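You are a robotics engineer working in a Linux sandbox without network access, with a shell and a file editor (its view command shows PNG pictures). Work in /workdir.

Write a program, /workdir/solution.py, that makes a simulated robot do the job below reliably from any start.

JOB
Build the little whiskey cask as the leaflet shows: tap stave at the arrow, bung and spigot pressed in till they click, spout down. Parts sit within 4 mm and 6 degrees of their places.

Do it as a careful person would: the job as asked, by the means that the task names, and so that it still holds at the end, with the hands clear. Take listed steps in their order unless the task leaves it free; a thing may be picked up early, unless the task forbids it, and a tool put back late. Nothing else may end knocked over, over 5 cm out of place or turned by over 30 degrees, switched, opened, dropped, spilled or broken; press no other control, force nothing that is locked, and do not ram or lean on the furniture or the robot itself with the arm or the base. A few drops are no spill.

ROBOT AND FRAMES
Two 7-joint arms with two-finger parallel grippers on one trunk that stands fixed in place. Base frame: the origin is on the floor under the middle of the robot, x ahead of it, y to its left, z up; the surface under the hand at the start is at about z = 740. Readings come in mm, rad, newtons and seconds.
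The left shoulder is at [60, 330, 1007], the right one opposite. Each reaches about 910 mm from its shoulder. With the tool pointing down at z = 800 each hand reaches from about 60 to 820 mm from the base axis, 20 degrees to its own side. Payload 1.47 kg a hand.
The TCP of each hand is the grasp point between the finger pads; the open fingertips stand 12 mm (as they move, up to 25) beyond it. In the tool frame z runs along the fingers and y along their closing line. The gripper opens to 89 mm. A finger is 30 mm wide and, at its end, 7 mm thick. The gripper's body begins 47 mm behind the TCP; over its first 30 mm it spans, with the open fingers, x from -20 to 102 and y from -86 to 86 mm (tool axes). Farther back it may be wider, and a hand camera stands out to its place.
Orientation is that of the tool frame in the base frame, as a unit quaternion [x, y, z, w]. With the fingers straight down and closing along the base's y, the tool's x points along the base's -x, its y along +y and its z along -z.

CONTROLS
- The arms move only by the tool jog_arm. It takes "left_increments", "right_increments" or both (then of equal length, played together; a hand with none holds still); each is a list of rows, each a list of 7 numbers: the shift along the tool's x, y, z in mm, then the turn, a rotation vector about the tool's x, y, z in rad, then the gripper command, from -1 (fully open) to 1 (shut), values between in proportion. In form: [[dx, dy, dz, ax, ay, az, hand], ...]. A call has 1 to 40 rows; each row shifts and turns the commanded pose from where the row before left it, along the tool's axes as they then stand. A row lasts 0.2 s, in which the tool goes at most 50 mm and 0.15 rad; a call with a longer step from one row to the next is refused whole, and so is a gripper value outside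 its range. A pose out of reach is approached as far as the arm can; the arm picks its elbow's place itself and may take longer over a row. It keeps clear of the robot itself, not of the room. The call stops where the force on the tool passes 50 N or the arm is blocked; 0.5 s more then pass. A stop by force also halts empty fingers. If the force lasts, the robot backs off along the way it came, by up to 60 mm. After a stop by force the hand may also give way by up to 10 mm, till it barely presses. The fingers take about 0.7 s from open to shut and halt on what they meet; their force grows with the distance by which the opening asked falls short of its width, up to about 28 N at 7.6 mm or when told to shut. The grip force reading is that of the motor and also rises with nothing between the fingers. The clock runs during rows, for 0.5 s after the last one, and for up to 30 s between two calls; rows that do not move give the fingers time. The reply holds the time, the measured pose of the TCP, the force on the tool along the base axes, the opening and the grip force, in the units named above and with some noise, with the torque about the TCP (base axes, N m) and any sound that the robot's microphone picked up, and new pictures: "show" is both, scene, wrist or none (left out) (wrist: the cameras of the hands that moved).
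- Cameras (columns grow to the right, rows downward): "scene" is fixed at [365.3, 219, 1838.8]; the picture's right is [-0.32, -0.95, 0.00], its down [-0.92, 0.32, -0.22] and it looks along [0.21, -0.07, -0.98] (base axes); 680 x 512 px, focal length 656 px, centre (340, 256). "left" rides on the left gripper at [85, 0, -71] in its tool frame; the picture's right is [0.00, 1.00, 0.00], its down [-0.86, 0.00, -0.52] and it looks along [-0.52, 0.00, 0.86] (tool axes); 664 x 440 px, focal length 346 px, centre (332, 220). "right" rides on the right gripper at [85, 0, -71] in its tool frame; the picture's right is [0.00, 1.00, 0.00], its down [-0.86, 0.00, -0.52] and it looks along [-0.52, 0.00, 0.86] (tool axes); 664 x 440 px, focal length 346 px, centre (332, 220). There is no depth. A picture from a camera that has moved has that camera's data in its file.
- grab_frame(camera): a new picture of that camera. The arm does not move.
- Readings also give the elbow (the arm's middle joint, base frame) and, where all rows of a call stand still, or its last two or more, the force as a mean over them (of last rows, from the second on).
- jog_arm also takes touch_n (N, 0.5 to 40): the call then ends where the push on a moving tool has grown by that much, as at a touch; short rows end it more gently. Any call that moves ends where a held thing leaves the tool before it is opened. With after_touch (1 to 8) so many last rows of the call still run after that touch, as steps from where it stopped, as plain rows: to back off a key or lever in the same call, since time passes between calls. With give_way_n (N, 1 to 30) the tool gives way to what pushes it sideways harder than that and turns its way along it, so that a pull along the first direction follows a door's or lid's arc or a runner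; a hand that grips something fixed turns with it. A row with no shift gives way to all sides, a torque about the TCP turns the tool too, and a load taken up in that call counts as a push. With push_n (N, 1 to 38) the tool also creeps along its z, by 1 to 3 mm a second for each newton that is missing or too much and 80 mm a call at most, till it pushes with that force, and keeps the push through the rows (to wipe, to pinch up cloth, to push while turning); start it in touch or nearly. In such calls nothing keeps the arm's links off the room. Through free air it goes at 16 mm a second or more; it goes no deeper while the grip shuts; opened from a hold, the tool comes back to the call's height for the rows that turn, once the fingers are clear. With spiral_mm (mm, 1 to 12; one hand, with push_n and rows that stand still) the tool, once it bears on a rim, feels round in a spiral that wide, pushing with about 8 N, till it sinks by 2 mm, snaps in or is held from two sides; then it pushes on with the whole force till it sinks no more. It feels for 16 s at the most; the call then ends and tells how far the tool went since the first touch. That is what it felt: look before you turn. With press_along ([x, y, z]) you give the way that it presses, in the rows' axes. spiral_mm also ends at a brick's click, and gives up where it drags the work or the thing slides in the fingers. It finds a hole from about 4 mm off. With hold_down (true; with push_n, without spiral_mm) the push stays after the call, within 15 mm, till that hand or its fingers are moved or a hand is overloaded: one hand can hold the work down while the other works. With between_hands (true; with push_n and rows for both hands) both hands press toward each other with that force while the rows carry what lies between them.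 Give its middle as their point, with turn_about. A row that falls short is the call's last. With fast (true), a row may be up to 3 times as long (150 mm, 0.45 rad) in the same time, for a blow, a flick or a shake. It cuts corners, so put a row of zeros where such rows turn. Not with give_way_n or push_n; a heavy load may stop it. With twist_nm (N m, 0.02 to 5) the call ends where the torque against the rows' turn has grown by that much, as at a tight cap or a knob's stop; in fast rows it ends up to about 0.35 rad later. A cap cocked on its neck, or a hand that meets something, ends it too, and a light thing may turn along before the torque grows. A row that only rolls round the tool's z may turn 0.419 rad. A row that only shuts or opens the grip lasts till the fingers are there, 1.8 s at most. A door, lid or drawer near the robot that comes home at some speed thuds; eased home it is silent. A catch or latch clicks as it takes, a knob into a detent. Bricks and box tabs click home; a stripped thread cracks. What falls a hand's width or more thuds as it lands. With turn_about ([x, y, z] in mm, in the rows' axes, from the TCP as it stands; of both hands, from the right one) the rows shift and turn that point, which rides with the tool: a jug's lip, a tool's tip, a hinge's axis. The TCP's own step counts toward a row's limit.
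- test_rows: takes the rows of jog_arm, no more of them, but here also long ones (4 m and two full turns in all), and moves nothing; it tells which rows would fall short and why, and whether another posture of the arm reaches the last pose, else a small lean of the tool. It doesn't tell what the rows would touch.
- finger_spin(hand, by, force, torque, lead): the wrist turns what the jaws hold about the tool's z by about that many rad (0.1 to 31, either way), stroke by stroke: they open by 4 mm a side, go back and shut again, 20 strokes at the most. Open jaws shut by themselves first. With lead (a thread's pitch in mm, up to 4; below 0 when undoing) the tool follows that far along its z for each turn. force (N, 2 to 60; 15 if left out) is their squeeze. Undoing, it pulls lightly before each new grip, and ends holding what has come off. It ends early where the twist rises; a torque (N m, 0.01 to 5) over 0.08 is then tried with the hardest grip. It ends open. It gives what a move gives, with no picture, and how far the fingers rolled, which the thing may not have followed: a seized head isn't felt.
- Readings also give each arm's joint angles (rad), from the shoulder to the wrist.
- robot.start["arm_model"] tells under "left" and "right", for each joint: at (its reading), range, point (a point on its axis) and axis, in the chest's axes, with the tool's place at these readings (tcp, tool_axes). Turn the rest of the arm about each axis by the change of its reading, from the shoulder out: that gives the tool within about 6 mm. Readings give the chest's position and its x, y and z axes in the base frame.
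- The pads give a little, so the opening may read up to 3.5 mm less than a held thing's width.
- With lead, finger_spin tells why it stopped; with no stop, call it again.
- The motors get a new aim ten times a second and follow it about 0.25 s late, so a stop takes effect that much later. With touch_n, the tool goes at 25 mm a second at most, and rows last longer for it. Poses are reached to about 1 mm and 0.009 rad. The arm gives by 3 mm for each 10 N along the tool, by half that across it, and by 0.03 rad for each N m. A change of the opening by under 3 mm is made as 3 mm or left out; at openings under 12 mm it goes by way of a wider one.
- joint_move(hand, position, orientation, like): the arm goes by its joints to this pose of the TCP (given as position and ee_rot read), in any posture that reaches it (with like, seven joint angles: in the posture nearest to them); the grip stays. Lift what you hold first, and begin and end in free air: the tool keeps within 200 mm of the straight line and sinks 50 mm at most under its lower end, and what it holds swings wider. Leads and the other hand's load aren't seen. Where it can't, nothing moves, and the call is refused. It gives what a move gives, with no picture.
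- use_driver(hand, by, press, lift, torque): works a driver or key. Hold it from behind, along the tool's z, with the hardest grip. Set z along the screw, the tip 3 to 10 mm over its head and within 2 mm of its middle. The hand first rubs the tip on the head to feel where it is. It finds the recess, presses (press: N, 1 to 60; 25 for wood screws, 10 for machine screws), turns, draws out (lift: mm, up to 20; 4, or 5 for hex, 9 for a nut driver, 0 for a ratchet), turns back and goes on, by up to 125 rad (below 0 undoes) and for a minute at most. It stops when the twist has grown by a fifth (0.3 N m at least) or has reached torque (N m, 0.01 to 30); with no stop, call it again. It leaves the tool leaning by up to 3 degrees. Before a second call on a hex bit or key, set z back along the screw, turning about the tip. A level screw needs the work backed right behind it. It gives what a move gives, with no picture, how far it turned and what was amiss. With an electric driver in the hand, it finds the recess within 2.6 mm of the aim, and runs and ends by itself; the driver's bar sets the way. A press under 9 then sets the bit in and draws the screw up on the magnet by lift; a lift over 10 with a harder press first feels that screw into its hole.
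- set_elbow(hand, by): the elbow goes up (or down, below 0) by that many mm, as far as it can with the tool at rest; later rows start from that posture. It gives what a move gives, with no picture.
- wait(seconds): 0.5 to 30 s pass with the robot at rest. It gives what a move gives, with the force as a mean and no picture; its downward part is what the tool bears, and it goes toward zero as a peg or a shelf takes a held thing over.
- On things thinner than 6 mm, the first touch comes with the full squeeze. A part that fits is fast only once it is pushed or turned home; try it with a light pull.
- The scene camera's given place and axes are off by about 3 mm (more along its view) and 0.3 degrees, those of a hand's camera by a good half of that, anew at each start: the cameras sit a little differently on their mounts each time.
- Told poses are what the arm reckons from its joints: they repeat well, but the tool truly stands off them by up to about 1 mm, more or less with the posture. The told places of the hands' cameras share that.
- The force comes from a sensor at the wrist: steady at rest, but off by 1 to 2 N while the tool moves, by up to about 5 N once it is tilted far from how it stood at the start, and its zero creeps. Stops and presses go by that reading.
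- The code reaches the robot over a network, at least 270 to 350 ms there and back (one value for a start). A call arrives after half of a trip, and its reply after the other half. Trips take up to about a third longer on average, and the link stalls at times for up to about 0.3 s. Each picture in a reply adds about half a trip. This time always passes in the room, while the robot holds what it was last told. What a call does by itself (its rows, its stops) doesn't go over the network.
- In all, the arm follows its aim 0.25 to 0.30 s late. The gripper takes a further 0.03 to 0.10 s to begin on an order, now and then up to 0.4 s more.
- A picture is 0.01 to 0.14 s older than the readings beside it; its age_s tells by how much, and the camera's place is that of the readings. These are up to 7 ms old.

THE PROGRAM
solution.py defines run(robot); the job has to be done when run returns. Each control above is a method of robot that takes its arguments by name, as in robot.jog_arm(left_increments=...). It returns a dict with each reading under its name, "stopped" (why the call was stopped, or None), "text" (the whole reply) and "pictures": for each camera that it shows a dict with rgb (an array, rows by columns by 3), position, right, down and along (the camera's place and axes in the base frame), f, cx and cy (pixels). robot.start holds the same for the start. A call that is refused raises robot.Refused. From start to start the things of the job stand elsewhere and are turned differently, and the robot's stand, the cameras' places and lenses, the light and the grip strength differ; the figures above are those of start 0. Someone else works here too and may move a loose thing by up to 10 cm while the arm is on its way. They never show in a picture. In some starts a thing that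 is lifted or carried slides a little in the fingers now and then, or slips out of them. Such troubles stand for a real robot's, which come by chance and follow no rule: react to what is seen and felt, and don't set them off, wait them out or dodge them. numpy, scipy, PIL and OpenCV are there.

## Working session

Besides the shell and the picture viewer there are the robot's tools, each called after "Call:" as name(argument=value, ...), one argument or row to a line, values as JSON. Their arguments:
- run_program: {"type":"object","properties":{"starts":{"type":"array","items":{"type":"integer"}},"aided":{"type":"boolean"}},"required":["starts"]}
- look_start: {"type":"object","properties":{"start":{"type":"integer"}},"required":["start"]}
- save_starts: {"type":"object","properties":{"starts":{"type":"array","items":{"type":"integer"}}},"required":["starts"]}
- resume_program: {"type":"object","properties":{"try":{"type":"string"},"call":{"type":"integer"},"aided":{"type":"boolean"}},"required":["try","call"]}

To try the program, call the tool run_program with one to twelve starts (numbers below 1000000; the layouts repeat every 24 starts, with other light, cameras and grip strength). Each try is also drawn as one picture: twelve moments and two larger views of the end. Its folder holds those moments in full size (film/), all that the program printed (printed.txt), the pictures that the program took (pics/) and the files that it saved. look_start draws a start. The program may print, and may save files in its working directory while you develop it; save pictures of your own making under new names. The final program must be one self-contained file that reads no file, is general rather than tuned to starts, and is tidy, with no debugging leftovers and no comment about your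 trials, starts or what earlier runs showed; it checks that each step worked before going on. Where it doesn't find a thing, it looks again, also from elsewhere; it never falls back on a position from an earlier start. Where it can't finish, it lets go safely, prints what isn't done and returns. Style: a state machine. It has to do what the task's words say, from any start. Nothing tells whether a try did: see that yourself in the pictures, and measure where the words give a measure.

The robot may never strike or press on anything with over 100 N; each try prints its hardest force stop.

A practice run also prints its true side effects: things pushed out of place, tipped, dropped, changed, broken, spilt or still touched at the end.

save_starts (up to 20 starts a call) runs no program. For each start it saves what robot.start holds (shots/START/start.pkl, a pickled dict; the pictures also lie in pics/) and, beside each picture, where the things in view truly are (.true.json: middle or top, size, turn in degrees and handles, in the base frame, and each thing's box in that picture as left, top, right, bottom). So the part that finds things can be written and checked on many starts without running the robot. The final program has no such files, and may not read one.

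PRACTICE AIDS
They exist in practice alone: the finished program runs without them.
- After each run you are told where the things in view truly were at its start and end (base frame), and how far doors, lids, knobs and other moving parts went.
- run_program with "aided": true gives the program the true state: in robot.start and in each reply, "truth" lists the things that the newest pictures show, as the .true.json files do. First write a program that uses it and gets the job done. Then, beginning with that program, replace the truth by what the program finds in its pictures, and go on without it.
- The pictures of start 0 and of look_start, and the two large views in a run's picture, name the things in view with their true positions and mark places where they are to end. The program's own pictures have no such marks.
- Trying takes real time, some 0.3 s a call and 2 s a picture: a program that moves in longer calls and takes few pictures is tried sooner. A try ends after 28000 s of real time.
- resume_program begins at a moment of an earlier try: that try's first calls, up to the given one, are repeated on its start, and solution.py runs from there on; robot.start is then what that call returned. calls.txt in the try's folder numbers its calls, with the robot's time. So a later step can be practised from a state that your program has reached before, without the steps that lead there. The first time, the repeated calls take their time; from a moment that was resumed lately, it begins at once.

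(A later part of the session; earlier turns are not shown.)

```bash
cd /workdir; cat src/80_job.py
```

```text
# ---------------------------------------------------------------- the job

SURVEY_SHIFTS = [(0, 0), (-45, 40), (35, -45), (-40, -45), (30, 50)]


class Job(Planner):
    """The state machine: each state is a method that gives the name of the next."""

    def __init__(self, robot):
        super().__init__(robot)
        self.hand, self.thing, self.plan, self.action = self.left, None, None, None
        self.surveys, self.calibrated = 0, False
        self.moves = 0  # since the last part went in
        self.home = {BUNG_STEP: False, SPIGOT_STEP: False}  # whether these have clicked

    def step(self, state):
        try:
            return getattr(self, state)()
        except Trouble as trouble:
            print(f"{state}: {trouble}")
            self.troubles += 1
            return "recover" if self.troubles < 12 else "give_up"

    @property
    def unpressed(self):
        """The steps whose parts are in their holes but haven't clicked."""
        return [step for step, home in self.home.items() if step in self.built and not home]

    def onward(self):
        return "push_home" if self.unpressed else "inspect" if self.due is None else "choose"

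    def build_in(self, step, thing):
        self.built[step] = thing
        if step not in self.unpressed:
            thing.pose = self.place(step)
            self.moves = self.troubles = 0
        return self.onward()

    # ------------------------------------------------------------ finding and taking

    def survey(self):
        """Looks over the whole bench, each time from other places."""
        shift = SURVEY_SHIFTS[self.surveys % len(SURVEY_SHIFTS)]
        self.surveys += 1
        views = {arm: self.sweep(arm, shift) for arm in (self.right, self.left)}
        both = views[self.left] + views[self.right]
        self.forget_moved(both)
        self.find_fixed(both)
        if "stand" not in self.fixed or "leaflet" not in self.fixed:
            raise Trouble("the stand or the leaflet isn't in sight")
        missing = self.find_loose(both)
        self.set_bounds()
        if self.calibrated and STEPS[self.due or 0] in missing and not self.all_of(STEPS[self.due or 0]):
            self.search_cask(missing, both)
        if not self.calibrated:
            self.move_stand(self.set_up_camera(self.left, views[self.left]))
            self.set_up_camera(self.right, views[self.right])
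            self.calibrated = True
            for thing in self.things:
                if thing is not self.fixed["stand"]:
                    self.refit(thing, views[self.left if thing.middle[1] > 0 else self.right], 0.2)
            self.find_loose(both)
            self.set_bounds()
        self.find_built(both, missing)
        return self.onward()

    def choose(self):
        self.moves += 1
        if self.moves > 28:
            return "give_up"
        move = self.next_move()
        if move is None:
            if self.troubles % 2:  # what is known of them may be wrong: find them anew
                self.loose = [thing for thing in self.loose if thing.kind.family != KINDS[STEPS[self.due]].family]
            raise Trouble(f"no {STEPS[self.due]} can be taken")
        self.hand, self.thing, self.plan, self.action = move
        return "approach"

    def approach(self):
        """Looks at the thing from the side and from over it, and plans anew on what shows."""
        arm, thing = self.hand, self.thing
        if arm.crowded([self.action.posture]):
            self.park(arm.other)
        views = [v for v in [self.side_view(arm, thing, [(self.action.above @ CAMERA)[:3, 3]])] if v]
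        for look in range(3):
            self.go(arm, self.action.posture, [self.action.poses[k] for k in (0, -2, -1)])
            views.append(arm.snap())
            if not self.refit(thing, views):
                self.loose.remove(thing)
                raise Trouble(f"the {thing.kind.name} isn't where it was")
            for other in [*self.loose, *self.fixed.values()] * (look == 0):
                if other not in (thing, self.fixed["stand"]) and norm(other.middle - thing.middle) < 190 and not self.recheck(other, views):
                    raise Trouble(f"the {other.kind.name} isn't where it was")
            self.action = self.plan()
            if self.action is None:
                return "choose"
            if np.dot(apart(arm.tool, self.action.above), (1, 100)) < 25:
                break
        else:
            self.go(arm, self.action.posture, [self.action.poses[k] for k in (0, -2, -1)])
        return "take" if isinstance(self.action, Grasp) else "slide"

    def take(self):
        arm, thing, grasp = self.hand, self.thing, self.action
        tool = grasp.poses[0]
        arm.failures.append(tool)
        arm.clicked = arm.other.clicked = False
        arm.opening = grasp.opening
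        arm.move(grasp.above, stride=10)
        arm.grip(grasp.opening)
        arm.move(backed(tool, 36), stride=20, exact=True)
        unladen = arm.force[2]
        if arm.feel(tool, stride=5) > 2.5:
            raise Trouble(f"the fingers met something on the way to the {thing.kind.name}")
        arm.grip(0)
        if not -4.5 < arm.width - grasp.width < (2.5 if grasp.final else 5):
            arm.grip(grasp.opening)
            raise Trouble(f"the {thing.kind.name} isn't between the fingers as it should be")
        self.loose.remove(thing)
        arm.held, arm.held_width = Thing(thing.kind, inv(squared(thing.kind, grasp.pose))), grasp.width
        if not self.lift(thing, unladen, *grasp.poses):
            arm.held = None
            arm.grip(grasp.opening)
            arm.trail = [backed(arm.tool, 75)]
            raise Trouble(f"the {thing.kind.name} doesn't come free")
        arm.failures.pop()
        return "set_" + thing.kind.family if grasp.final else "set_down"

    def lift(self, thing, unladen, tool, free, lifted):
        """Lifts the load, and gives whether it came alone; a stave that leans in a socket is stood up first, or it jams there."""
        arm, heavy = self.hand, 2.5 if thing.kind.family == "stave" else 4.0
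        foot = pose(apply(thing.pose, -55 * Z))
        socketed = thing.kind.family == "stave" and thing.tilt < 0.2 and foot[2, 3] > TABLE + 10.5
        for share in (0.7, 1.2, 0.3) if socketed else (0,):
            motion = foot @ nudged(SAME, np.r_[0, 0, 0, share * np.cross(thing.pose[:3, 2], Z)]) @ inv(foot)
            arm.trail = [lifted, motion @ free]
            for poses in (line(arm.aim, motion @ tool, 3) + line(motion @ tool, motion @ free, 6), line(motion @ free, lifted, 25)):
                if arm.jog(poses) or unladen - arm.force[2] > heavy:
                    arm.jog(line(arm.aim, motion @ tool, 6))
                    break
            else:
                return True
        return False

    def slide(self):
        """Pushes the thing along with the fingertips, or presses them on it and draws it along."""
        arm, thing, slide = self.hand, self.thing, self.action
        start, *path, away = slide.poses
        arm.opening = slide.opening
        arm.move(slide.above, stride=10)
        arm.grip(slide.opening)
        arm.failures.append(start)
        if slide.pushed:
            arm.move(line(slide.above, start, 1)[-22], stride=15, exact=True)
            if arm.feel(start, touch=4) > 1.5:
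                raise Trouble(f"the fingertips met something behind the {thing.kind.name}")
            way = unit(slide.shift)
            thing.pose = shifted(thing.pose, way * max(0, norm(slide.shift) - arm.feel(path[0], touch=6, stride=4)))
            clear = shifted(arm.tool, -RUN_UP * way)
        else:
            arm.move(shifted(start, 9 * Z), stride=15, exact=True)
            if not 0.5 < arm.feel(shifted(start, -7 * Z), touch=3, stride=1.5) < 13:
                raise Trouble(f"the fingertips don't meet the {thing.kind.name} as they should")
            first = arm.aim
            arm.press(-Z, 5, [t @ inv(start) @ first for t in path])
            thing.pose, clear = slide.goal, shifted(arm.tool, 12 * Z)
        arm.trail = [shifted(away, (arm.tool - path[-1])[:3, 3]), clear]
        arm.retreat()
        views = [arm.snap()]
        views += [v for v in [self.side_view(arm, thing, [views[0].eye])] if v]
        if not self.refit(thing, views):
            self.loose.remove(thing)
            raise Trouble(f"the {thing.kind.name} didn't slide as it should")
        return "choose"

    # ------------------------------------------------------------ setting parts in

    def both_views(self):
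        return [self.hand.other.snap(), self.hand.snap()]

    def carry(self, ways):
        """Brings the load to the start of the best of the ways, under the other hand's eye; gives that way's poses."""
        arm, tool = self.hand, inv(self.hand.held.pose)
        if arm.other.post is not None:
            self.watch(arm.other)
        stand = self.stand
        _, q, poses = self.best_way(arm, self.room(arm, alone=True), tool, arm.held_width, ways(tool))
        if q is None:
            raise Trouble(f"there is no way on with the {arm.held.kind.name} as it is held")
        self.go(arm, q, [t @ tool for t in poses[1:]])
        if arm.other.post is None:
            self.watch(arm.other)
        if self.stand is not stand:
            raise Trouble("the stand has moved")
        return poses

    def sighted(self, shape, t, views, shown, slack=(2, 2, 1, 1e-3, 1e-3, 0.01)):
        """The motion that takes a shape from its pose to where the views show it, if they do."""
        seen, share, total = fit(shape, t, views, slack, screens=self.screens(*shown))
        return seen @ inv(t) if share > 0.3 and total > 15 else SAME

    def hold_at(self, t, stride=20.0):
        self.hand.move(t @ inv(self.hand.held.pose), stride, exact=True)

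    def feel_to(self, t, touch=5.0, stride=3.0):
        return self.hand.feel(t @ inv(self.hand.held.pose), touch, stride)

    def work_in(self, t, enough, width=3):
        """Feels the load toward a pose; where it catches more than enough short of that, feels round for the way in."""
        arm, way = self.hand, unit((t - self.hand.load.pose)[:3, 3])
        if self.feel_to(t, touch=5, stride=2) > enough:
            arm.press(way, 9, spiral_mm=width)
        if (t - arm.load.pose)[:3, 3] @ way > enough:
            raise Trouble(f"the {arm.held.kind.name} doesn't go in")

    def poke(self, arm, q, tool, way):
        """Sets the shut fingertips of an empty hand against the cask."""
        self.go(arm, q, [tool])
        arm.move(shifted(tool, -9 * way), stride=10, exact=True)
        if not 0.5 < arm.feel(shifted(tool, 9 * way), touch=3, stride=1.5) < 17:
            raise Trouble(f"the {arm.side} fingertips don't meet the cask as they should")

    def hold_cask(self, arm):
        """Has an empty hand hold the cask against a push from the side; gives whether it can."""
        arm.grip(0)
        hold = self.plan_hold(arm)
        if hold is not None:
            self.poke(arm, *hold)
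            for force in (12, 22, 32) if hold[2] @ Z < -0.5 else ():
                arm.press(-Z, force, hold_down=True)
        return hold is not None

    def let_go(self, play, back=50):
        """Opens the fingers by play and draws the hand back; gives the thing as it was left."""
        arm, thing = self.hand, self.hand.load
        arm.held = None
        arm.grip(arm.held_width + play)
        arm.trail = [backed(arm.aim, back)]
        arm.retreat()
        return thing

    def set_down(self):
        """Sets the load on the bench, to be taken anew."""
        arm = self.hand
        goal = self.carry(lambda tool: self.ways_down(arm, arm.load))[-1]
        for height in (8, 3):
            self.check_load(arm, self.both_views())
            self.hold_at(shifted(goal, height * Z))
        self.feel_to(shifted(goal, -0.8 * Z), touch=3, stride=1)
        kind = arm.held.kind
        thing = self.at_rest(kind, self.let_go(20 if kind.size > 100 else 10).pose)
        thing.laid = thing.tilt > 1
        self.loose.append(thing)
        views = self.both_views()
        return "choose" if self.refit(thing, views) else self.seek(thing, views)

    def seek(self, thing, views):
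        """Looks closely round the place where a thing should be, as it may have tipped or rolled."""
        views = views + self.close_views(self.hand, thing)
        self.loose.remove(thing)
        reach = thing.kind.size / 2 + 50
        found = find(thing.kind, views, np.maximum(thing.middle - reach, BENCH_LOW), thing.middle + reach, self.things, 1, 0.5, True)
        if not found:
            raise Trouble(f"the {thing.kind.name} isn't where it should be")
        found[0].laid = thing.laid
        self.loose += found
        return "choose"

    def set_stave(self):
        """Down beside its neighbours, in toward the middle just over the rim, and down into the groove."""
        arm, step = self.hand, self.due
        start, low, slot = self.carry(functools.partial(self.ways_in, step))
        self.check_load(arm, self.both_views())
        self.hold_at(start)
        if self.feel_to(low, stride=5) > 3:
            raise Trouble("the stave met something on its way down")
        views = self.both_views()
        self.check_load(arm, views)
        slot = self.sighted(STAND, self.stand, views[1:], [self.fixed["stand"]]) @ slot
        self.hold_at(slot @ pose((0, 5, 21)), stride=3)
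        self.feel_to(slot @ pose((0, 0.5, 20.5)), touch=6, stride=1.5)
        self.work_in(slot @ pose(-1.2 * Z), 4, width=2)
        return self.confirm(step, self.let_go(10), (5, 0.09))

    def confirm(self, step, thing, limits=(3.5, 0.09)):
        """Checks by eye that the part sits in its place."""
        self.built[step], thing.score, views = thing, 0.0, self.both_views()
        for t in (thing.pose, self.place(step)):
            thing.pose = t
            if self.refit(thing, views, max(0.3, thing.score - 0.04)) and (self.misplaced(step, thing) < limits).all():
                return self.build_in(step, thing)
        del self.built[step]
        raise Trouble(f"the {thing.kind.name} isn't in its place")

    def centre_over(self, end, height, shape, t, shown):
        """Brings the load to a height over its end pose, going by how both cameras see it and its target."""
        for _ in range(2):
            views = self.both_views()
            self.check_load(self.hand, views)
            goal = self.sighted(shape, t, views, shown) @ end
            self.hold_at(shifted(goal, height * Z), stride=10)
        return goal

    def set_hoop(self):
        """Level and centred over the staves; from there it slides down to its ledge."""
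        step, staves = self.due, [self.built[k] for k in range(8)]
        end = self.carry(functools.partial(self.ways_in, step))[-1]
        end = self.centre_over(end, 7, CASK, self.stand, staves)
        if self.feel_to(end, touch=3, stride=1.5) > 3:
            raise Trouble("the hoop doesn't go over the staves")
        hoop = self.let_go(16)
        hoop.pose = self.place(step)
        return self.confirm(step, hoop)

    def set_head(self):
        staves = [self.built[k] for k in range(8)]
        end = self.carry(functools.partial(self.ways_in, HEAD_STEP))[-1]
        end = self.centre_over(end, 14, CASK, self.stand, staves)
        self.work_in(shifted(end, -1.5 * Z), 4.5)
        return self.confirm(HEAD_STEP, self.let_go(16))

    def set_bung(self):
        """Stands the bung in the head's hole; it is pressed home afterwards."""
        head = self.built[HEAD_STEP]
        end = self.carry(functools.partial(self.ways_in, BUNG_STEP))[-1]
        rise = (end - self.place(BUNG_STEP))[2, 3]
        end = pose(apply(head.pose, (HEAD_TOP + rise) * Z), end[:3, :3])
        end = self.centre_over(end, 19 - rise, HEAD, head.pose, [head])
        self.work_in(end, 9.5 - rise)
        self.home[BUNG_STEP] = self.hand.clicked
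        return self.confirm(BUNG_STEP, self.let_go(12), (10, 0.2))

    def set_spigot(self):
        """Pushes the spigot into the tap stave's boss, while the other hand holds the cask down."""
        arm = self.hand
        end = self.carry(functools.partial(self.ways_in, SPIGOT_STEP))[-1]
        for _ in range(2):
            views = self.both_views()
            self.check_load(arm, views)
            goal = self.sighted(TAP_STAVE, self.place(0), views, [self.built[0]]) @ end
            self.hold_at(goal @ pose(-22 * X), stride=10)
        for aside in [np.zeros(3), *ring(1.4, 0, 6), *ring(2.6, 0, 9)]:
            aim = goal @ pose((0, aside[1], aside[0]))
            self.hold_at(aim @ pose(-21 * X), stride=5)
            short = self.feel_to(aim, touch=4, stride=2)
            if short < 11:
                break
        else:
            raise Trouble("the spigot doesn't find its hole")
        if not arm.clicked and self.hold_cask(arm.other):
            arm.shove(goal[:3, 0], short + 4)
        self.home[SPIGOT_STEP] = arm.clicked
        spigot = self.let_go(10)
        arm.other.retreat()
        spigot.pose = self.place(SPIGOT_STEP)
        return self.build_in(SPIGOT_STEP, spigot) if self.home[SPIGOT_STEP] else self.confirm(SPIGOT_STEP, spigot, (10, 0.2))

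    def push_home(self):
        """Pushes the bung or the spigot in with the fingertips till it clicks; one that won't is taken out and set anew."""
        step = self.unpressed[0]
        part, way = self.built[step], -Z if step == BUNG_STEP else self.place(step)[:3, 0]
        if self.troubles and (not self.refit(part, self.close_views(self.hand, part), 0.3) or self.misplaced(step, part)[0] > 16):
            del self.built[step]
            raise Trouble(f"the {part.kind.name} is no longer in its hole")
        for arm in (self.hand, self.hand.other):
            arm.grip(0)
            push = self.plan_poke(arm, [(0, apply(part.pose, 15 * Z if step == BUNG_STEP else -27 * X), way)])
            if push is not None:
                self.poke(arm, *push)
                if step == BUNG_STEP or self.hold_cask(arm.other):
                    arm.failures.append(push[1])
                    arm.shove(way, 16)
                    part.pose = shifted(part.pose, way * (way @ (arm.tool - push[1])[:3, 3]))
                    break
                arm.retreat()
        arm.retreat()
        arm.other.retreat()
        if not arm.clicked and self.troubles < 2:
            raise Trouble(f"the {part.kind.name} doesn't click")
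        if not arm.clicked and (step == SPIGOT_STEP or self.misplaced(step, part)[0] > 2):
            self.loose.append(self.built.pop(step))
            return "choose"
        self.home[step] = True
        return self.build_in(step, part)

    def inspect(self):
        """Looks the finished cask over from both sides, and takes the hands away."""
        views = []
        for arm in (self.right, self.left):
            self.park(arm.other)
            self.watch(arm)
            views.append(arm.snap())
        self.park(self.left)
        doubtful = [part.kind.name for part in self.built.values() if not self.recheck(part, views)]
        print("The cask is built." if not doubtful else "The cask is built, but these don't show clearly: " + ", ".join(doubtful))
        return "done"

    # ------------------------------------------------------------ when something goes wrong

    def recover(self):
        """Back into free air; then once more with what is held, or on with a new look at the bench."""
        for arm in (self.left, self.right):
            arm.held = arm.held if arm.holds else None
            arm.retreat()
        if not self.hand.held:
            return "survey"
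        if self.troubles < 3 and self.action.final:
            return "set_" + self.hand.held.kind.family
        return "set_down" if self.troubles % 2 else "unload"

    def unload(self):
        """Lowers the load on a free spot till it touches, however it is held, and lets go."""
        arm = self.hand
        room = self.room(arm, alone=True)
        for place, _, _ in sorted(self.free_spots(arm, arm.load), key=lambda spot: -min(spot[2], 90)):
            for spin in SPINS:
                tool = pose(np.r_[place, TABLE + arm.held.kind.size + 45], spin[:3, :3] @ frame(-Z, X))
                low = shifted(tool, -(arm.held.kind.size + 18) * Z)
                q, _ = arm.posture(room, tool, [low])
                if q is not None and room.body(low, WIDE) > 8:
                    self.go(arm, q, [low])
                    arm.feel(low, touch=3, stride=5)
                    self.let_go(20)
                    return "survey"
        raise Trouble(f"there is no place to put the {arm.held.kind.name}")

    def give_up(self):
        for way_out_of_it in (self.recover, lambda: self.hand.held and self.unload(), lambda: self.park(self.hand)):
            try:
                way_out_of_it()
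            except Trouble as trouble:
                print(trouble)
        left = [name for step, name in enumerate(STEPS) if step not in self.built or step in self.unpressed]
        print("Not done:", ", ".join(left) or "the last check")
        return "done"


def run(robot):
    job, state = Job(robot), "survey"
    while state != "done":
        state = job.step(state)
```

```bash
cd /workdir; cat src/50_move.py; cat tmp/t9.py; cat tmp/st.py; cat tmp/ed.py
```

```text
# ---------------------------------------------------------------- moving an arm

class Trouble(Exception):
    """A step didn't work out; the job goes on by looking again."""


class Arm:
    """One arm: its readings, its camera, what it holds, and its moves."""

    def __init__(self, robot, side, reading):
        self.robot, self.side, self.reading = robot, side, reading
        self.chain = Chain(side, reading)
        self.camera = inv(self.tool) @ camera_pose(reading["pictures"][side])
        self.mount = np.eye(4)  # the camera's true pose in its told frame
        self.post = None  # the same, trued up on the stand, for as long as the arm stays still to watch
        self.aim, self.landings = self.tool, 2  # the commanded pose, and how many free moves bear it out
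        self.trail = []  # the poses that lead back into free air
        self.opening = WIDE
        self.held = None  # a Thing with its pose in the tool's frame
        self.held_width = 0.0
        self.clicked = False
        self.failures = []  # tool poses at which taking hold went wrong
        self.other = None

    @property
    def tool(self):
        return pose(self.reading[self.side + "_position"], Rotation.from_quat(self.reading[self.side + "_ee_rot"]).as_matrix())

    @property
    def q(self):
        return np.array(self.reading[self.side + "_joint angles"], float)

    @property
    def width(self):
        return float(np.clip(self.reading[self.side + "_width"], 0, WIDE))

    @property
    def force(self):
        return np.array(self.reading[self.side + "_force"], float)

    @property
    def holds(self):
        return self.held is not None and self.width > 0.45 * self.held_width - 1

    @property
    def busy(self):
        """Whether the hand holds something or is down among the things, so that it can't make way."""
        return bool(self.held or self.trail)

    @property
    def load(self):
        """What it holds, in the base frame."""
        return Thing(self.held.kind, self.tool @ self.held.pose, self.held.score)

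    def boxes(self):
        return np.concatenate([finger_boxes(self.width), body_boxes(self.width)])

    def shuns(self, t):
        """What it costs to try again much as before."""
        return 3.0 * sum(np.dot(apart(t, failed), (1, 60)) < 25 for failed in self.failures)

    def crowded(self, postures):
        """Whether the other arm is in the way of the postures."""
        (mine, radii), (theirs, more) = self.chain.balls(np.array(postures), True), self.other.chain.balls(self.other.q, True)
        return (norm(mine[..., None, :] - theirs) - radii[:, None] - more).min() < 15

    def call(self, control, **arguments):
        try:
            reply = getattr(self.robot, control)(**arguments)
        except self.robot.Refused as refusal:
            raise Trouble(f"{control} was refused: {refusal}")
        self.reading.update({name: value for name, value in reply.items() if name != "pictures"})
        if any(sound in str(reply.get("heard")) for sound in ("click", "snap")):
            self.clicked = self.other.clicked = True
        self.post = None
        return reply

    def check_hold(self):
        if self.held is not None and not self.holds:
            raise Trouble(f"the {self.held.kind.name} slipped out of the {self.side} hand")

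    def snap(self):
        """A new view from the hand's camera, with both hands and the other arm screened off."""
        picture = self.robot.grab_frame(camera=self.side)["pictures"][self.side]
        tool = camera_pose(picture) @ inv(self.camera)
        self.reading[self.side + "_position"] = tool[:3, 3]
        self.reading[self.side + "_ee_rot"] = Rotation.from_matrix(tool[:3, :3]).as_quat()
        centres, radii = self.other.chain.balls(self.other.q)
        cubes = centres[:, None] + 0.8 * radii[:, None, None] * np.array([[-1], [1]])
        screens = [apply(self.tool, box_quads(self.boxes()[:11])), box_quads(cubes), apply(self.other.tool, box_quads(self.other.boxes()))]
        return View(picture, self.mount if self.post is None else self.post, screens)

    def jog(self, poses, **options):
        """Plays the poses as rows; gives the reason of a stop, or None."""
        grip = float(np.clip(1 - 2 * self.opening / WIDE, -1, 1))
        for first in range(0, len(poses), 40):
            some = poses[first:first + 40]
            steps = [inv(a) @ b for a, b in zip([self.aim] + some, some)]
            rows = [[*step[:3, 3].tolist(), *Rotation.from_matrix(step[:3, :3]).as_rotvec().tolist(), grip] for step in steps]
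            stopped = self.call("jog_arm", **{self.side + "_increments": rows}, **options)["stopped"]
            # Each move lands a little off at random, so the commanded pose is reckoned and only eased toward the reading.
            astray = stopped or "push_n" in options or apart(self.tool, some[-1])[0] > 3
            self.landings = 0 if astray else self.landings + 1
            self.aim = nudged(some[-1], offset(some[-1], self.tool) * max(0.3, 1 / (self.landings + 1)))
            self.check_hold()
            if stopped:
                return stopped
        return None

    def move(self, goal, stride=40.0, exact=False):
        """Straight to the goal through free air."""
        self.trail.append(self.tool)
        stopped = self.jog(line(self.aim, goal, stride))
        for _ in range(2 * exact):
            if not stopped and 0.9 < np.dot(apart(self.tool, goal), (1, 100)) < 15:
                stopped = self.jog([goal])
        if stopped or np.dot(apart(self.tool, goal), (1, 100)) > 15:
            self.aim = self.tool
            raise Trouble(f"the {self.side} hand didn't get there: {stopped or 'out of reach'}")

    def feel(self, goal, touch=5.0, stride=3.0):
        """Slowly toward the goal till something pushes back; gives how much of the way is left."""
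        start = self.tool
        self.trail.append(start)
        self.jog(line(self.aim, goal, stride, 0.03), touch_n=touch)
        return float((goal - self.tool)[:3, 3] @ unit((goal - start)[:3, 3]))

    def press(self, way, force, poses=None, **options):
        """Plays the poses, or stands still, while pushing along a direction with so many newtons."""
        self.jog(poses or [self.aim] * 4, push_n=force, press_along=(way @ self.aim[:3, :3]).tolist(), **options)

    def shove(self, way, most):
        """Pushes ever harder along a direction, by so many mm at the most, and gives way to what pushes it aside."""
        start, rest = self.tool, self.force
        self.trail.append(start)
        for _ in range(32):
            felt = self.force - rest
            if self.clicked or -felt @ way > 42 or (self.tool - start)[:3, 3] @ way > most:
                break
            if self.jog([shifted(self.aim, 2 * way + np.clip(0.3 * (felt - way * (felt @ way)), -1.5, 1.5))]):
                break
        for _ in range(8):
            if norm(self.force - rest) > 3.5:
                self.jog([shifted(self.aim, 0.35 * (self.force - rest))])
        self.aim = self.tool

    def grip(self, opening):
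        self.opening = float(np.clip(opening, 0, WIDE))
        self.jog([self.aim])

    def retreat(self):
        """Back the way it came, into free air."""
        way, self.trail = [self.aim] + self.trail[::-1], []
        stopped = self.jog([t for a, b in zip(way, way[1:]) for t in line(a, b, 12)])
        if len(way) > 1 and not stopped and apart(self.tool, way[-1])[0] > 4:  # the arm's give under a push took up some of the way
            self.jog(line(self.aim, way[-1], 12))

    def glides(self, room, goal):
        """The posture in which a straight move to the goal ends, if that move is clear."""
        q, path = self.q, [self.q]
        for t in line(self.tool, goal, 20, 0.1):
            q = self.chain.follow(q, t)
            if q is None or np.abs(q - path[-1]).max() > 0.25:
                return None
            path.append(q)
        return q if self.clear(room, path) else None

    def clear(self, room, path):
        """Whether a row of postures keeps its distance, which may be small only near its ends."""
        width = max(self.width, self.opening)
        first, last = (room.whole(self.chain, q, width, self.held) for q in (path[0], path[-1]))
        return all(room.whole(self.chain, path[k], width, self.held) > min(18, first - 1 + 3 * k, last - 1 + 3 * (len(path) - 1 - k))
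                   for k in sorted(range(len(path)), key=lambda k: (k % 4, abs(2 * k - len(path)))))

    def sweep(self, a, b):
        """Postures on the joints' straight way from a to b."""
        count = int(np.abs(b - a) @ (700, 700, 450, 550, 300, 380, 130) / 45) + 3
        return np.linspace(a, b, count)

    def raised(self, q, by):
        t = self.chain.tool(q)
        inward = unit((self.chain.shoulder - t[:3, 3]) * (1, 1, 0)) * 0.4 * by * (q[3] < 1.3)
        for step in line(t, shifted(t, by * Z + inward), 25):
            q = self.chain.follow(q, step) if q is not None else None
        return q

    def route(self, room, goal):
        """Postures to pass through on a clear way to the goal posture, or None."""
        start, random = self.q, np.random.default_rng(0)
        ends = [[q for q in (end, self.raised(end, 70), self.raised(end, 150)) if q is not None] for end in (start, goal)]
        middle = (ends[0][-1] + ends[1][-1]) / 2
        vias = [middle * (1, 1, 0.5, 1, 0.5, 1, 1) - (0, lift, 0, 0, 0, 0, 0) + random.normal(size=7) * spread
                for lift, spread in [(0.25, 0), (0.5, 0), (0.8, 0)] + [(0.4, 0.35)] * 30]
        vias = [q for q in vias if self.chain.leeway(q) > 0.2]
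        known = {}

        def passable(a, b):
            key = a.tobytes() + b.tobytes()
            if key not in known:
                known[key] = a is b or self.clear(room, self.sweep(a, b))
            return known[key]

        for via in [None] + vias:
            if via is not None and room.whole(self.chain, via, self.opening, self.held) < 20:
                continue
            for a, b in itertools.product(*ends):
                way = [start, a] + ([] if via is None else [via]) + [b, goal]
                if all(passable(*leg) for leg in zip(way, way[1:])):
                    return [q for before, q in zip(way, way[1:]) if q is not before]
        return None

    def swing(self, goal, halvings=4):
        """By the joints to a posture; in halves where the tool would stray far from the straight line, or finds no way."""
        t, path = self.chain.tool(goal), self.chain.links(np.linspace(self.q, goal, 13))[3]
        try:
            if norm(path - np.linspace(path[0], path[-1], 13)).max() > 150 or path[:, 2].min() < path[[0, -1], 2].min() - 35:
                raise Trouble(f"the {self.side} hand would swing too wide")
            stopped = self.call("joint_move", hand=self.side, position=t[:3, 3].tolist(),
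                                orientation=Rotation.from_matrix(t[:3, :3]).as_quat().tolist(), like=goal.tolist())["stopped"]
        except Trouble:
            if not halvings:
                raise
            self.swing((self.q + goal) / 2, halvings - 1)
            return self.swing(goal, halvings - 1)
        self.aim, self.landings = (self.tool, 0) if stopped else (nudged(t, offset(t, self.tool) / 2), 1)
        self.check_hold()
        if stopped:
            raise Trouble(f"the {self.side} arm was stopped: {stopped}")

    def travel(self, room, goal):
        """To a posture, or one much like it, clear of the room; gives whether there was a way."""
        t, self.trail = self.chain.tool(goal), []
        glide = self.glides(room, t) if apart(self.tool, t)[1] < 1.2 else None
        if glide is not None and np.abs(glide - goal).max() < 0.45:
            self.move(t)
            self.trail = []
            if np.abs(self.q - goal).max() < 0.7:
                return True
        way = self.route(room, goal)
        if way is None:
            self.escape(room)
            way = self.route(room, goal)
        for q in way or []:
            self.swing(q)
        return way is not None

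    def escape(self, room):
        """The short straight move that wins most distance from what is round the hand."""
        width, back = max(self.width, self.opening), -self.tool[:3, 2]
        inward = unit((self.chain.shoulder - self.tool[:3, 3]) * (1, 1, 0))
        best, most = None, -np.inf
        for way, by in itertools.product((back, Z, unit(Z + inward), inward), (30, 60, 100)):
            path, goal = [self.q], shifted(self.tool, by * way)
            for t in line(self.tool, goal, 10):
                path.append(None if path[-1] is None else self.chain.follow(path[-1], t))
            if path[-1] is not None:
                gaps = [room.whole(self.chain, q, width, self.held) for q in path]
                if min(gaps) > min(gaps[0] - 1.5, 6) and min(gaps) + gaps[-1] + by / 100 > most:
                    best, most = goal, min(gaps) + gaps[-1] + by / 100
        if best is not None:
            self.move(best, stride=15)
            self.trail = []

    def posture(self, room, t, onward=(), near=0.15):
        """The handiest clear posture for a tool pose from which the onward poses can be reached, and its cost."""
        if self.chain.slack(np.array([t, *onward])).min() < 1:
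            return None, np.inf
        postures, costs = self.chain.postures(t)
        if not len(postures):
            return None, np.inf
        costs = costs + near * np.abs(postures - self.q).max(1)
        k = np.argsort(costs)[:60]
        gaps = room.arm(self.chain, postures[k])
        costs = costs[k] + np.clip(30 - gaps, 0, None) / 15 + 1e3 * (gaps < 8)
        for j in np.argsort(costs)[:9:4]:
            q = postures[k[j]] if costs[j] < 1e3 else None
            for a, b in zip([t, *onward], onward):
                for step in line(a, b, 30):
                    q = self.chain.follow(q, step) if q is not None else None
                if q is not None and room.arm(self.chain, q) < 8:
                    q = None
            if q is not None:
                return postures[k[j]], costs[j]
        return None, np.inf

    def viewpoint(self, room, hiders, target, eyes):
        """The handiest clear posture that has the camera look at the target from one of the eyes (place, cost)."""
        best, least = None, np.inf
        for eye, extra in sorted(eyes, key=lambda option: option[1]):
            if extra < least and hiders.sight(eye, target):
                for roll in np.arange(12) * np.pi / 6:
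                    t = pose(eye, frame(target - eye, np.cross(Z, target - eye) + 1e-3 * Y) @ about(2, roll)) @ inv(CAMERA)
                    q, cost = self.posture(room, t, near=0.5)
                    if cost + extra < least and room.whole(self.chain, q, self.opening, self.held) > 15:
                        best, least = q, cost + extra
        return best


from st import *
import sys
def cont(run,n=None,fix=None,last=8):
    n=n or states(run)[-3];j,st=state(run,n)
    if fix: fix(j)
    s=run[-3:];t0=time.time();st='choose';j.moves=0
    while st not in('done','inspect','give_up') and len(j.built)<last:
        j.left.robot.state=st
        if st in('take','slide'):
            a=j.action;s+=' %s%s%.1f'%('R' if j.hand is j.right else '',('P' if a.pushed else 'D') if st=='slide' else '!' if a.final else '~',a.cost)+str(j.thing.middle[:2].round().astype(int).tolist())
            if st=='slide': s+='>%s/%.0f'%(a.shift[:2].round().astype(int).tolist(),np.degrees(apart(a.goal,j.thing.pose)[1]))
        try: st=getattr(j,st)()
        except Trouble as e: s+=' [%s: %s]'%(st,e);break
    print(s,'| built',len(j.built),'%.0fs'%(time.time()-t0),flush=True);return j
def leaf(j): j.fixed['leaflet'].pose[1,3]=107;j.set_bounds()
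if __name__=='__main__':
    cont('024_start363');cont('024_start378');cont('024_start383',fix=leaf);cont('024_start383')
"""load a dumped state into a dry job"""
from dry import *
def state(run,n):
    r=Fake();j=Job(r);r.job=j;r.state=None
    st,_,d,arms,fixed,loose,built=pickle.load(open('/workdir/runs/%s/state%04d.pkl'%(run,n),'rb'));un=lambda p:Thing(KINDS[p[0]],p[1],p[2])
    j.left.reading.update(d.pop("reading")); j.hand=getattr(j,d.pop("hand")); j.action=Grasp(SAME,0,0,d.pop("final"))
    j.__dict__.update(d); j.home=d.get("home",{12:d.get("bung_home",12 in built),13:13 in built}); j.fixed={p[0]:un(p) for p in fixed}; j.loose=[un(p) for p in loose]; j.built={k:un(p) for k,p in built.items()}
    j.set_bounds()
    for a in (j.left,j.right):
        a.camera,a.mount,a.post,a.aim,a.opening,held,a.held_width=arms[a.side][:7]; a.held=held and un(held)
    return j,st
def view(run,n):
    d=pickle.load(open('/workdir/runs/%s/v%03d.pkl'%(run,n),'rb'));t=d['told'];rgb=cv2.imdecode(d['png'],1)
    c=d.get('lens') or LENS(run,d['side'])
    v=View(dict(position=t[:3,3],along=t[:3,2],right=t[:3,0],rgb=rgb,f=c[0],cx=c[1],cy=c[2]),inv(t)@d['pose'],[d['screens']]);v.rgb=rgb;v.d=d
    return v
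def LENS(run,side):
    import json
    for f in sorted(glob.glob('/workdir/runs/%s/pics/*%s*.json'%(run,side))):
        c=json.load(open(f));return c['f'],c['cx'],c['cy']
def views(run,a,b):
    ns=sorted(int(os.path.basename(f)[1:-4]) for f in glob.glob('/workdir/runs/%s/v*.pkl'%run));return [view(run,n) for n in ns if a<=n<=b]
def states(run): return sorted(int(os.path.basename(f)[5:-4]) for f in glob.glob('/workdir/runs/%s/state*.pkl'%run))
def sub(f, a, b, n=1):
    f = f if '/' in f else '/workdir/src/' + f + ('' if f.endswith('.py') else '.py')
    s = open(f).read()
    assert s.count(a) >= 1 and (n == 0 or s.count(a) == n), (f, s.count(a), a[:70])
    open(f, 'w').write(s.replace(a, b))
def between(f, a, z, b):
    """replace from the start of a up to (not including) z"""
    f = f if '/' in f else '/workdir/src/' + f + ('' if f.endswith('.py') else '.py')
    s = open(f).read()
    assert s.count(a) == 1, (f, s.count(a), a[:70])
    i = s.index(a); j = s.index(z, i + len(a)) if z else len(s)
    open(f, 'w').write(s[:i] + b + s[j:])
```

```bash
cd /workdir; cat src/10_shapes.py | sed -n 40,111p; grep -n "def box_distance" -A14 src/40_arm.py; cat tmp/stat.py | head -40; cat tmp/lg.sh tmp/sm.sh
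```

```text
def block(x, y, z):
    return [[(x[0], y[0], h), (x[1], y[0], h), (x[1], y[1], h), (x[0], y[1], h)] for h in z]


def rounded(x, y, z, r):
    """A block with edges of radius r."""
    quarter = np.linspace(0, np.pi / 2, 4)
    around = heading((quarter + np.arange(4)[:, None] * np.pi / 2).ravel())
    core = np.repeat([(x[1] - r, y[1] - r, 0), (x[0] + r, y[1] - r, 0), (x[0] + r, y[0] + r, 0), (x[1] - r, y[0] + r, 0)], 4, 0)
    slopes = np.maximum(quarter, 0.15)
    levels = [(np.sin(a), z[0] + r - r * np.cos(a)) for a in slopes]
    levels += [(np.sin(a), z[1] - r + r * np.cos(a)) for a in slopes[::-1]]
    return np.array([core + around * r * out + Z * height for out, height in levels])


def lathe(profile, sides=32):
    """A round solid from (radius, height) pairs; a profile that closes on itself makes a ring."""
    around = heading((np.arange(sides) + 0.5) * 2 * np.pi / sides)
    return np.array([around * radius + Z * height for radius, height in profile])


def stave_rings():
    """A stave about its middle: x across it, y out of the cask, z from its foot to its top."""
    profile = [(0, 11.7), (17.4, 12.1), (50.4, 17), (69.3, 17.2), (69.3, 14.8), (89.8, 14.2), (89.8, 11.9),
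               (111, 11.2), (111, 9.4), (125, 8.4)]
    arc = heading(np.pi / 2 + np.linspace(-1, 1, 5) * np.pi / 8)
    inner = [(-17.4, APOTHEM, 0), (17.4, APOTHEM, 0)]
    return np.array([np.r_[inner, arc * (APOTHEM + thick)] + (0, -APOTHEM - 8.5, z - 62.5) for z, thick in profile])


def socket(x, y):
    return np.array(block((x - 11, x + 11), (y - 26, y + 26), (6, 21)) + block((x - 7.3, x + 7.3), (y - 22.3, y + 22.3), (21, 6)))


def hoop_rings(radius, sides=40):
    return lathe([(radius, 0), (radius, 12.6), (radius - 2.5, 12.6), (radius - 2.5, 0), (radius, 0)], sides)


def ring(radius, height, count):
    return heading(np.arange(count) * 2 * np.pi / count) * radius + Z * height


APOTHEM = 42.0
GROOVE_FLOOR, RIM = 24.0, 42.0
BOSS = pose((0, 11.5, -19.3), frame(Y, Z))  # the face of the tap stave's boss, z pointing out of it
STAVE = Shape(stave_rings(), spacing=4)
TAP_STAVE = Shape(stave_rings(), apply(BOSS, lathe([(11, -5), (11, 0), (6.8, 0), (4.9, -2)], 16)), spacing=4)

# The stand about the middle of its ring, x toward the arrow.
STAND = Shape(block((-69, 94), (-69, 69), (0, 11)),
              lathe([(59.7, 11), (59.7, 41.4), (57.3, 41.4), (55.3, 39.4), (55.3, GROOVE_FLOOR)], 40),
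              lathe([(45.9, GROOVE_FLOOR), (45.9, 41.6)], 8))
SOCKETS = [(x, y) for x in (-80, 0, 80) for y in (-72, 0, 72) if (x, y) != (80, -72)]
RACK = Shape(block((-100, 100), (-106, 106), (0, 6)), *(socket(x, y) for x, y in SOCKETS), spacing=7)
HOLDER = Shape(block((-29.5, 29.5), (-49.5, 49.5), (0, 5)), lathe([(13.9, 5), (13.9, 22), (8.5, 22), (8.5, 5)], 20) - 28 * Y,
               block((-21, 7.5), (15.5, 19.3), (5, 27)), block((-21, 7.5), (30.4, 34.2), (5, 27)), spacing=4)
HEAD = Shape(lathe([(40, 0), (41, 8), (52.4, 8), (52.4, 14), (15.9, 14), (15.9, 28.3), (8.6, 28.3), (7.8, 26.5), (7.8, 0), (40, 0)]),
             spacing=4)
# The bung about its shoulder, cap up; the spigot about the root of its shank, which points along x.
BUNG = Shape(lathe([(5.9, -14), (7.6, -10), (7.6, 0), (11.7, 0), (11.7, 13.2), (9, 15)], 16), spacing=2.5)
SPIGOT = Shape(rounded((-27, 0), (-7.8, 7.8), (-7.6, 7.6), 2), rounded((-26.3, -4.5), (-3, 3), (14, 21.5), 2),
               apply(turn(1, np.pi / 2), lathe([(4.4, 0), (4.4, 15.5), (3.2, 17.4)], 12)),
               lathe([(2.5, 7.6), (2.5, 14)], 10) - 15.4 * X, lathe([(4.3, -23), (4.3, -7.6)], 10) - 21.4 * X, spacing=2.5)
LEAFLET = Shape([block((-96, -95), (-210, 210), [4])[0], block((54, 55), (-210, 210), [262])[0]], spacing=10)
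# The ends of the open fingers in the tool's frame: a pad and a plate on each side.
FINGERS = Shape(*(block((-half, half), span, (-27, tip - 1)) + block((1 - half, half - 1), span, [tip])
                  for half, inner, outer, tip in ((14.5, 44.35, 46.55, 11.15), (15.5, 46.55, 51.7, 11.7))
                  for span in ((inner, outer), (-outer, -inner))), spacing=2.5)


135:def box_distance(boxes, t, points, within):
136-    """The least distance, up to within, of points (3, n) from boxes in the frame t; below 0 inside."""
137-    local = t[:3, :3].T @ (points - t[:3, 3:])
138-    inside = (local > boxes[:, 0].min(0)[:, None] - within) & (local < boxes[:, 1].max(0)[:, None] + within)
139-    local = local[:, inside[0] & inside[1] & inside[2]]
140-    out = np.abs(local[:, None] - boxes.mean(1).T[..., None]) - (boxes[:, 1] - boxes[:, 0]).T[..., None] / 2
141-    most = np.maximum(np.maximum(out[0], out[1]), out[2])
142-    near = most < within
143-    return np.min(norm(np.maximum(out[:, near], 0).T) + np.minimum(most[near], 0), initial=within)
144-
145-
146-class Room:
147-    """Everything that a hand, its load and its arm have to keep clear of: the bench, things, points and balls."""
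148-
149-    def __init__(self, things, points, balls):
import re,glob,collections,sys
C=collections.defaultdict(collections.Counter)
for f in sorted(glob.glob('/workdir/runs/02[4-9]_*/log.txt')+glob.glob('/workdir/runs/03*/log.txt')):
    cur=None
    for l in open(f):
        m=re.search(r'TAKE \w+ (\w+ ?\w*?) \[.*tilt (\d+) cost (\S+) (?:final (\d) width (\S+) open (\S+)|SLIDE (\w+))',l)
        if m:
            if cur: C[cur]['ok']+=1
            fam=m[1].split()[-1]
            cur=(fam,m[7]) if m[7] else (fam,'final' if m[4]=='1' else 'edge' if float(m[5])>30 else 'face','play%d'%round(float(m[6])-float(m[5])),'c>7' if float(m[3])>7 else 'c<7')
        m=re.search(r'PRINT (take|slide|set_down|seek):? (.*)',l)
        if m and cur:
            t=m[2];k='slip' if 'slipped' in t else 'met' if 'met some' in t else 'width' if 'between' in t else 'seek' if m[1]=='seek' else 'stuck' if 'come free' in t else 'noslide' if 'slide as' in t else 'nomeet' if "don't meet" in t else None
            if k: C[cur][m[1][:3]+'-'+k]+=1;cur=None
    if cur: C[cur]['ok']+=1
for k in sorted(C): print(k,dict(C[k]))
# lg.sh RUN FROM TO [all]
f=/workdir/runs/$1/log.txt
awk -v a=$2 -v b=$3 -v all=$4 '{n=substr($1,2,length($1)-2)+0} n>=a && n<=b && (all!="" || $0 !~ /^\[[0-9]*\]    [lr] j/ || $0 ~ /STOP [^t]/) && $0 !~ /STATE (approach|take|choose)/' $f | sed 's/  */ /g; s/\[ /[/g; s/ \]/]/g' | cut -c1-${W:-170}
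# sm.sh RUN... : short story of runs
for r in "$@"; do echo "== $r"; python3 - /workdir/runs/$r/log.txt <<'P'
import re,sys,os
out=[]
for l in open(sys.argv[1]):
    l=re.sub(r' +',' ',l.rstrip()).replace('[ ','[').replace(' ]',']'); l=re.sub(r'\.([] ])',r'\1',l)
    m=re.match(r'\[(\d+)\] (\w+) ?(.*)',l)
    if not m:
        if 'Error' in l or 'solution.py' in l: out.append('\n'+l)
        continue
    n,k,t=m.groups()
    if k=='TAKE':
        g=re.match(r'(\w)\w+ (.*?) \[(\d+) (-?\d+) (\d+)\] tilt (\d+) cost (\S+) (.*)',t)
        out.append(' %s:%s%s(%s,%s%s c%s)'%(n,g[1].upper(),{'oak stave':'','tap stave':'tap'}.get(g[2],g[2].split()[0]),g[3],g[4],' t'+g[6] if int(g[6])>5 else '',g[7].split('.')[0])+('S' if 'SLIDE' in t else '' if 'final 1' in t else '~'))
    elif k=='CONFIRM': out.append(' =>'+(t if os.environ.get('E') else ' '.join(t.split()[:2]).replace(' ok',''))+('\n' if os.environ.get('E') else ''))
    elif k in('PRINT','END','NO') or t.startswith("['") and k=='missing': out.append('\n  [%s] %s\n'%(n,t[:110] if k=='PRINT' else k+' '+t[:80]))
    elif k=='stand' and t.startswith('moved') and int(n)>45: out.append(' [%s stand %s]'%(n,t))
print(re.sub(r'\n+','\n',''.join(out)).strip())
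P
done
```

```bash
cd /workdir; ls runs | tail -15; bash tmp/sm.sh 026_start426 026_start427 026_start429 026_start430 | cut -c1-200 | head -70
```

```text
025_start405
025_start406
025_start407
026_start408
026_start409
026_start410
026_start411
026_start412
026_start417
026_start426
026_start427
026_start428
026_start429
026_start430
026_start431
== 026_start426
40:Ltap(652,423 c1) =>0 73:L(737,280 c1) =>1 113:L(514,283 t90 c5)~ 139:L(401,260 c1)
  [158] set_stave: no clear way for the right arm
 =>2 186:L(489,367 t89 c4)~ 215:L(399,277 c1) =>3 246:L(771,351 t90 c8)~ 274:L(399,279 t90 c4)~ 301:L(400,280 c1) =>4 332:L(840,530 t90 c12)~
  [341] set_down: the oak stave slipped out of the left hand
 374:L(764,437 t91 c2)S 388:L(752,507 t93 c0)S
  [401] slide: the oak stave didn't slide as it should
  [425] missing ['oak stave'] strays 4501
 430:L(695,552 t90 c4)~
  [458] approach: joint_move was refused: it found no way there; nothing moved
 488:L(400,279 c2) =>5 523:L(854,430 t95 c2)S
  [533] slide: the oak stave didn't slide as it should
 563:L(866,402 t83 c1)S
  [576] slide: the oak stave didn't slide as it should
 612:L(874,401 t84 c1)S
  [628] approach: the oak stave isn't where it was
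 657:L(892,393 t84 c2)S
  [669] slide: the oak stave didn't slide as it should
 699:L(896,387 t84 c6)S 716:L(895,386 t83 c2)S
  [733] approach: the oak stave isn't where it was
 761:L(884,496 t84 c1)S 778:L(842,558 t90 c2)S
  [795] approach: the oak stave isn't where it was
  [819] missing ['oak stave'] strays 10969
 823:L(782,577 t89 c10)~ 858:L(400,280 t89 c4)~
  [867] take: the oak stave slipped out of the left hand
 899:L(414,288 t89 c4)~ 929:L(399,277 c1) =>6
  [957] choose: no oak stave can be taken
  [982] choose: no oak stave can be taken
  [1005] choose: no oak stave can be taken
  [1028] choose: no oak stave can be taken
  [1051] missing ['oak stave'] strays 11859
  [1066] choose: no oak stave can be taken
  [1090] choose: no oak stave can be taken
  [1113] choose: no oak stave can be taken
  [1136] choose: no oak stave can be taken
  [1159] missing ['oak stave'] strays 12072
  [1173] choose: no oak stave can be taken
  [1197] missing ['oak stave'] strays 11078
  [1212] choose: no oak stave can be taken
  [1236] choose: no oak stave can be taken
  [1259] choose: no oak stave can be taken
  [1259] Not done: oak stave, iron hoop, copper hoop, brass hoop, head, bung, spigot
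  [1259] END done built 7 real 2679
== 026_start427
45:L(606,212 t85 c11)~ 77:Ltap(566,357 c1) =>0 109:L(566,286 c1) =>1 146:L(642,313 t94 c4)~ 174:L(339,259 c1) =>2 211:L(418,261 t89 c4)~ 242:L(419,258 c2) =>3 273:L(799,294 t59 c4)~ 303:L(419,261 c2) 
  [830] set_spigot: the spigot isn't in its place
  [832] survey: joint_move was refused: it found no way there; nothing moved
  [859] missing ['spigot'] strays 0
  [873] choose: no spigot can be taken
  [946] The cask is built.
  [946] END done built 14 real 2214
== 026_start429
40:Ltap(565,356 c1) =>0 74:L(646,284 c1) =>1 113:L(426,350 t90 c4)~ 145:L(418,299 c1)
  [171] set_stave: the oak stave doesn't go in
 =>2 200:L(529,392 t90 c4)~ 229:L(419,300 c2) =>3 263:L(398,166 t89 c4)~ 296:L(419,259 c1) =>4 330:L(727,457 t89 c7)~ 360:L(418,261 c2) =>5 393:L(690,124 t91 c9)~ 425:L(417,258 t90 c4)~ 454:L(419,259 
  [534] set_stave: the stave met something on its way down
 =>7 563:Riron(562,-131 c1) =>8 597:Rcopper(739,-99 c1) =>9 630:Rbrass(450,-306 c1) =>10 664:Rhead(693,-278 c1) =>11 697:Lbung(737,1 t89 c12)~
  [704] take: the bung isn't between the fingers as it should be
 738:Lbung(740,-6 t90 c15)~
  [746] take: the bung isn't between the fingers as it should be
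 783:Lbung(741,-14 t90 c12)~
  [791] take: the bung isn't between the fingers as it should be
 824:Lbung(751,-6 t89 c7)~ 856:Lbung(411,260 t90 c2) =>12 914:Lspigot(759,118 c2)
  [983] The cask is built.
  [983] END done built 14 real 2241
== 026_start430
40:Ltap(565,358 c1) =>0 72:L(646,286 c1) =>1 109:L(485,248 t90 c4)~ 138:L(399,281 c1) =>2 171:L(642,208 t75 c4)~ 198:L(400,281 c1) =>3 234:L(613,406 t82 c5)~ 264:L(419,282 c1) =>4 302:L(841,407 t90 c8
  [404] slide: the oak stave didn't slide as it should
 435:L(686,167 t82 c5)~ 464:L(419,279 c1) =>6 496:L(753,240 t102 c8)~ 526:L(419,262 t89 c4)~ 555:L(420,261 c1) =>7 586:Riron(577,-118 c1)
  [593] take: the iron hoop slipped out of the right hand
```

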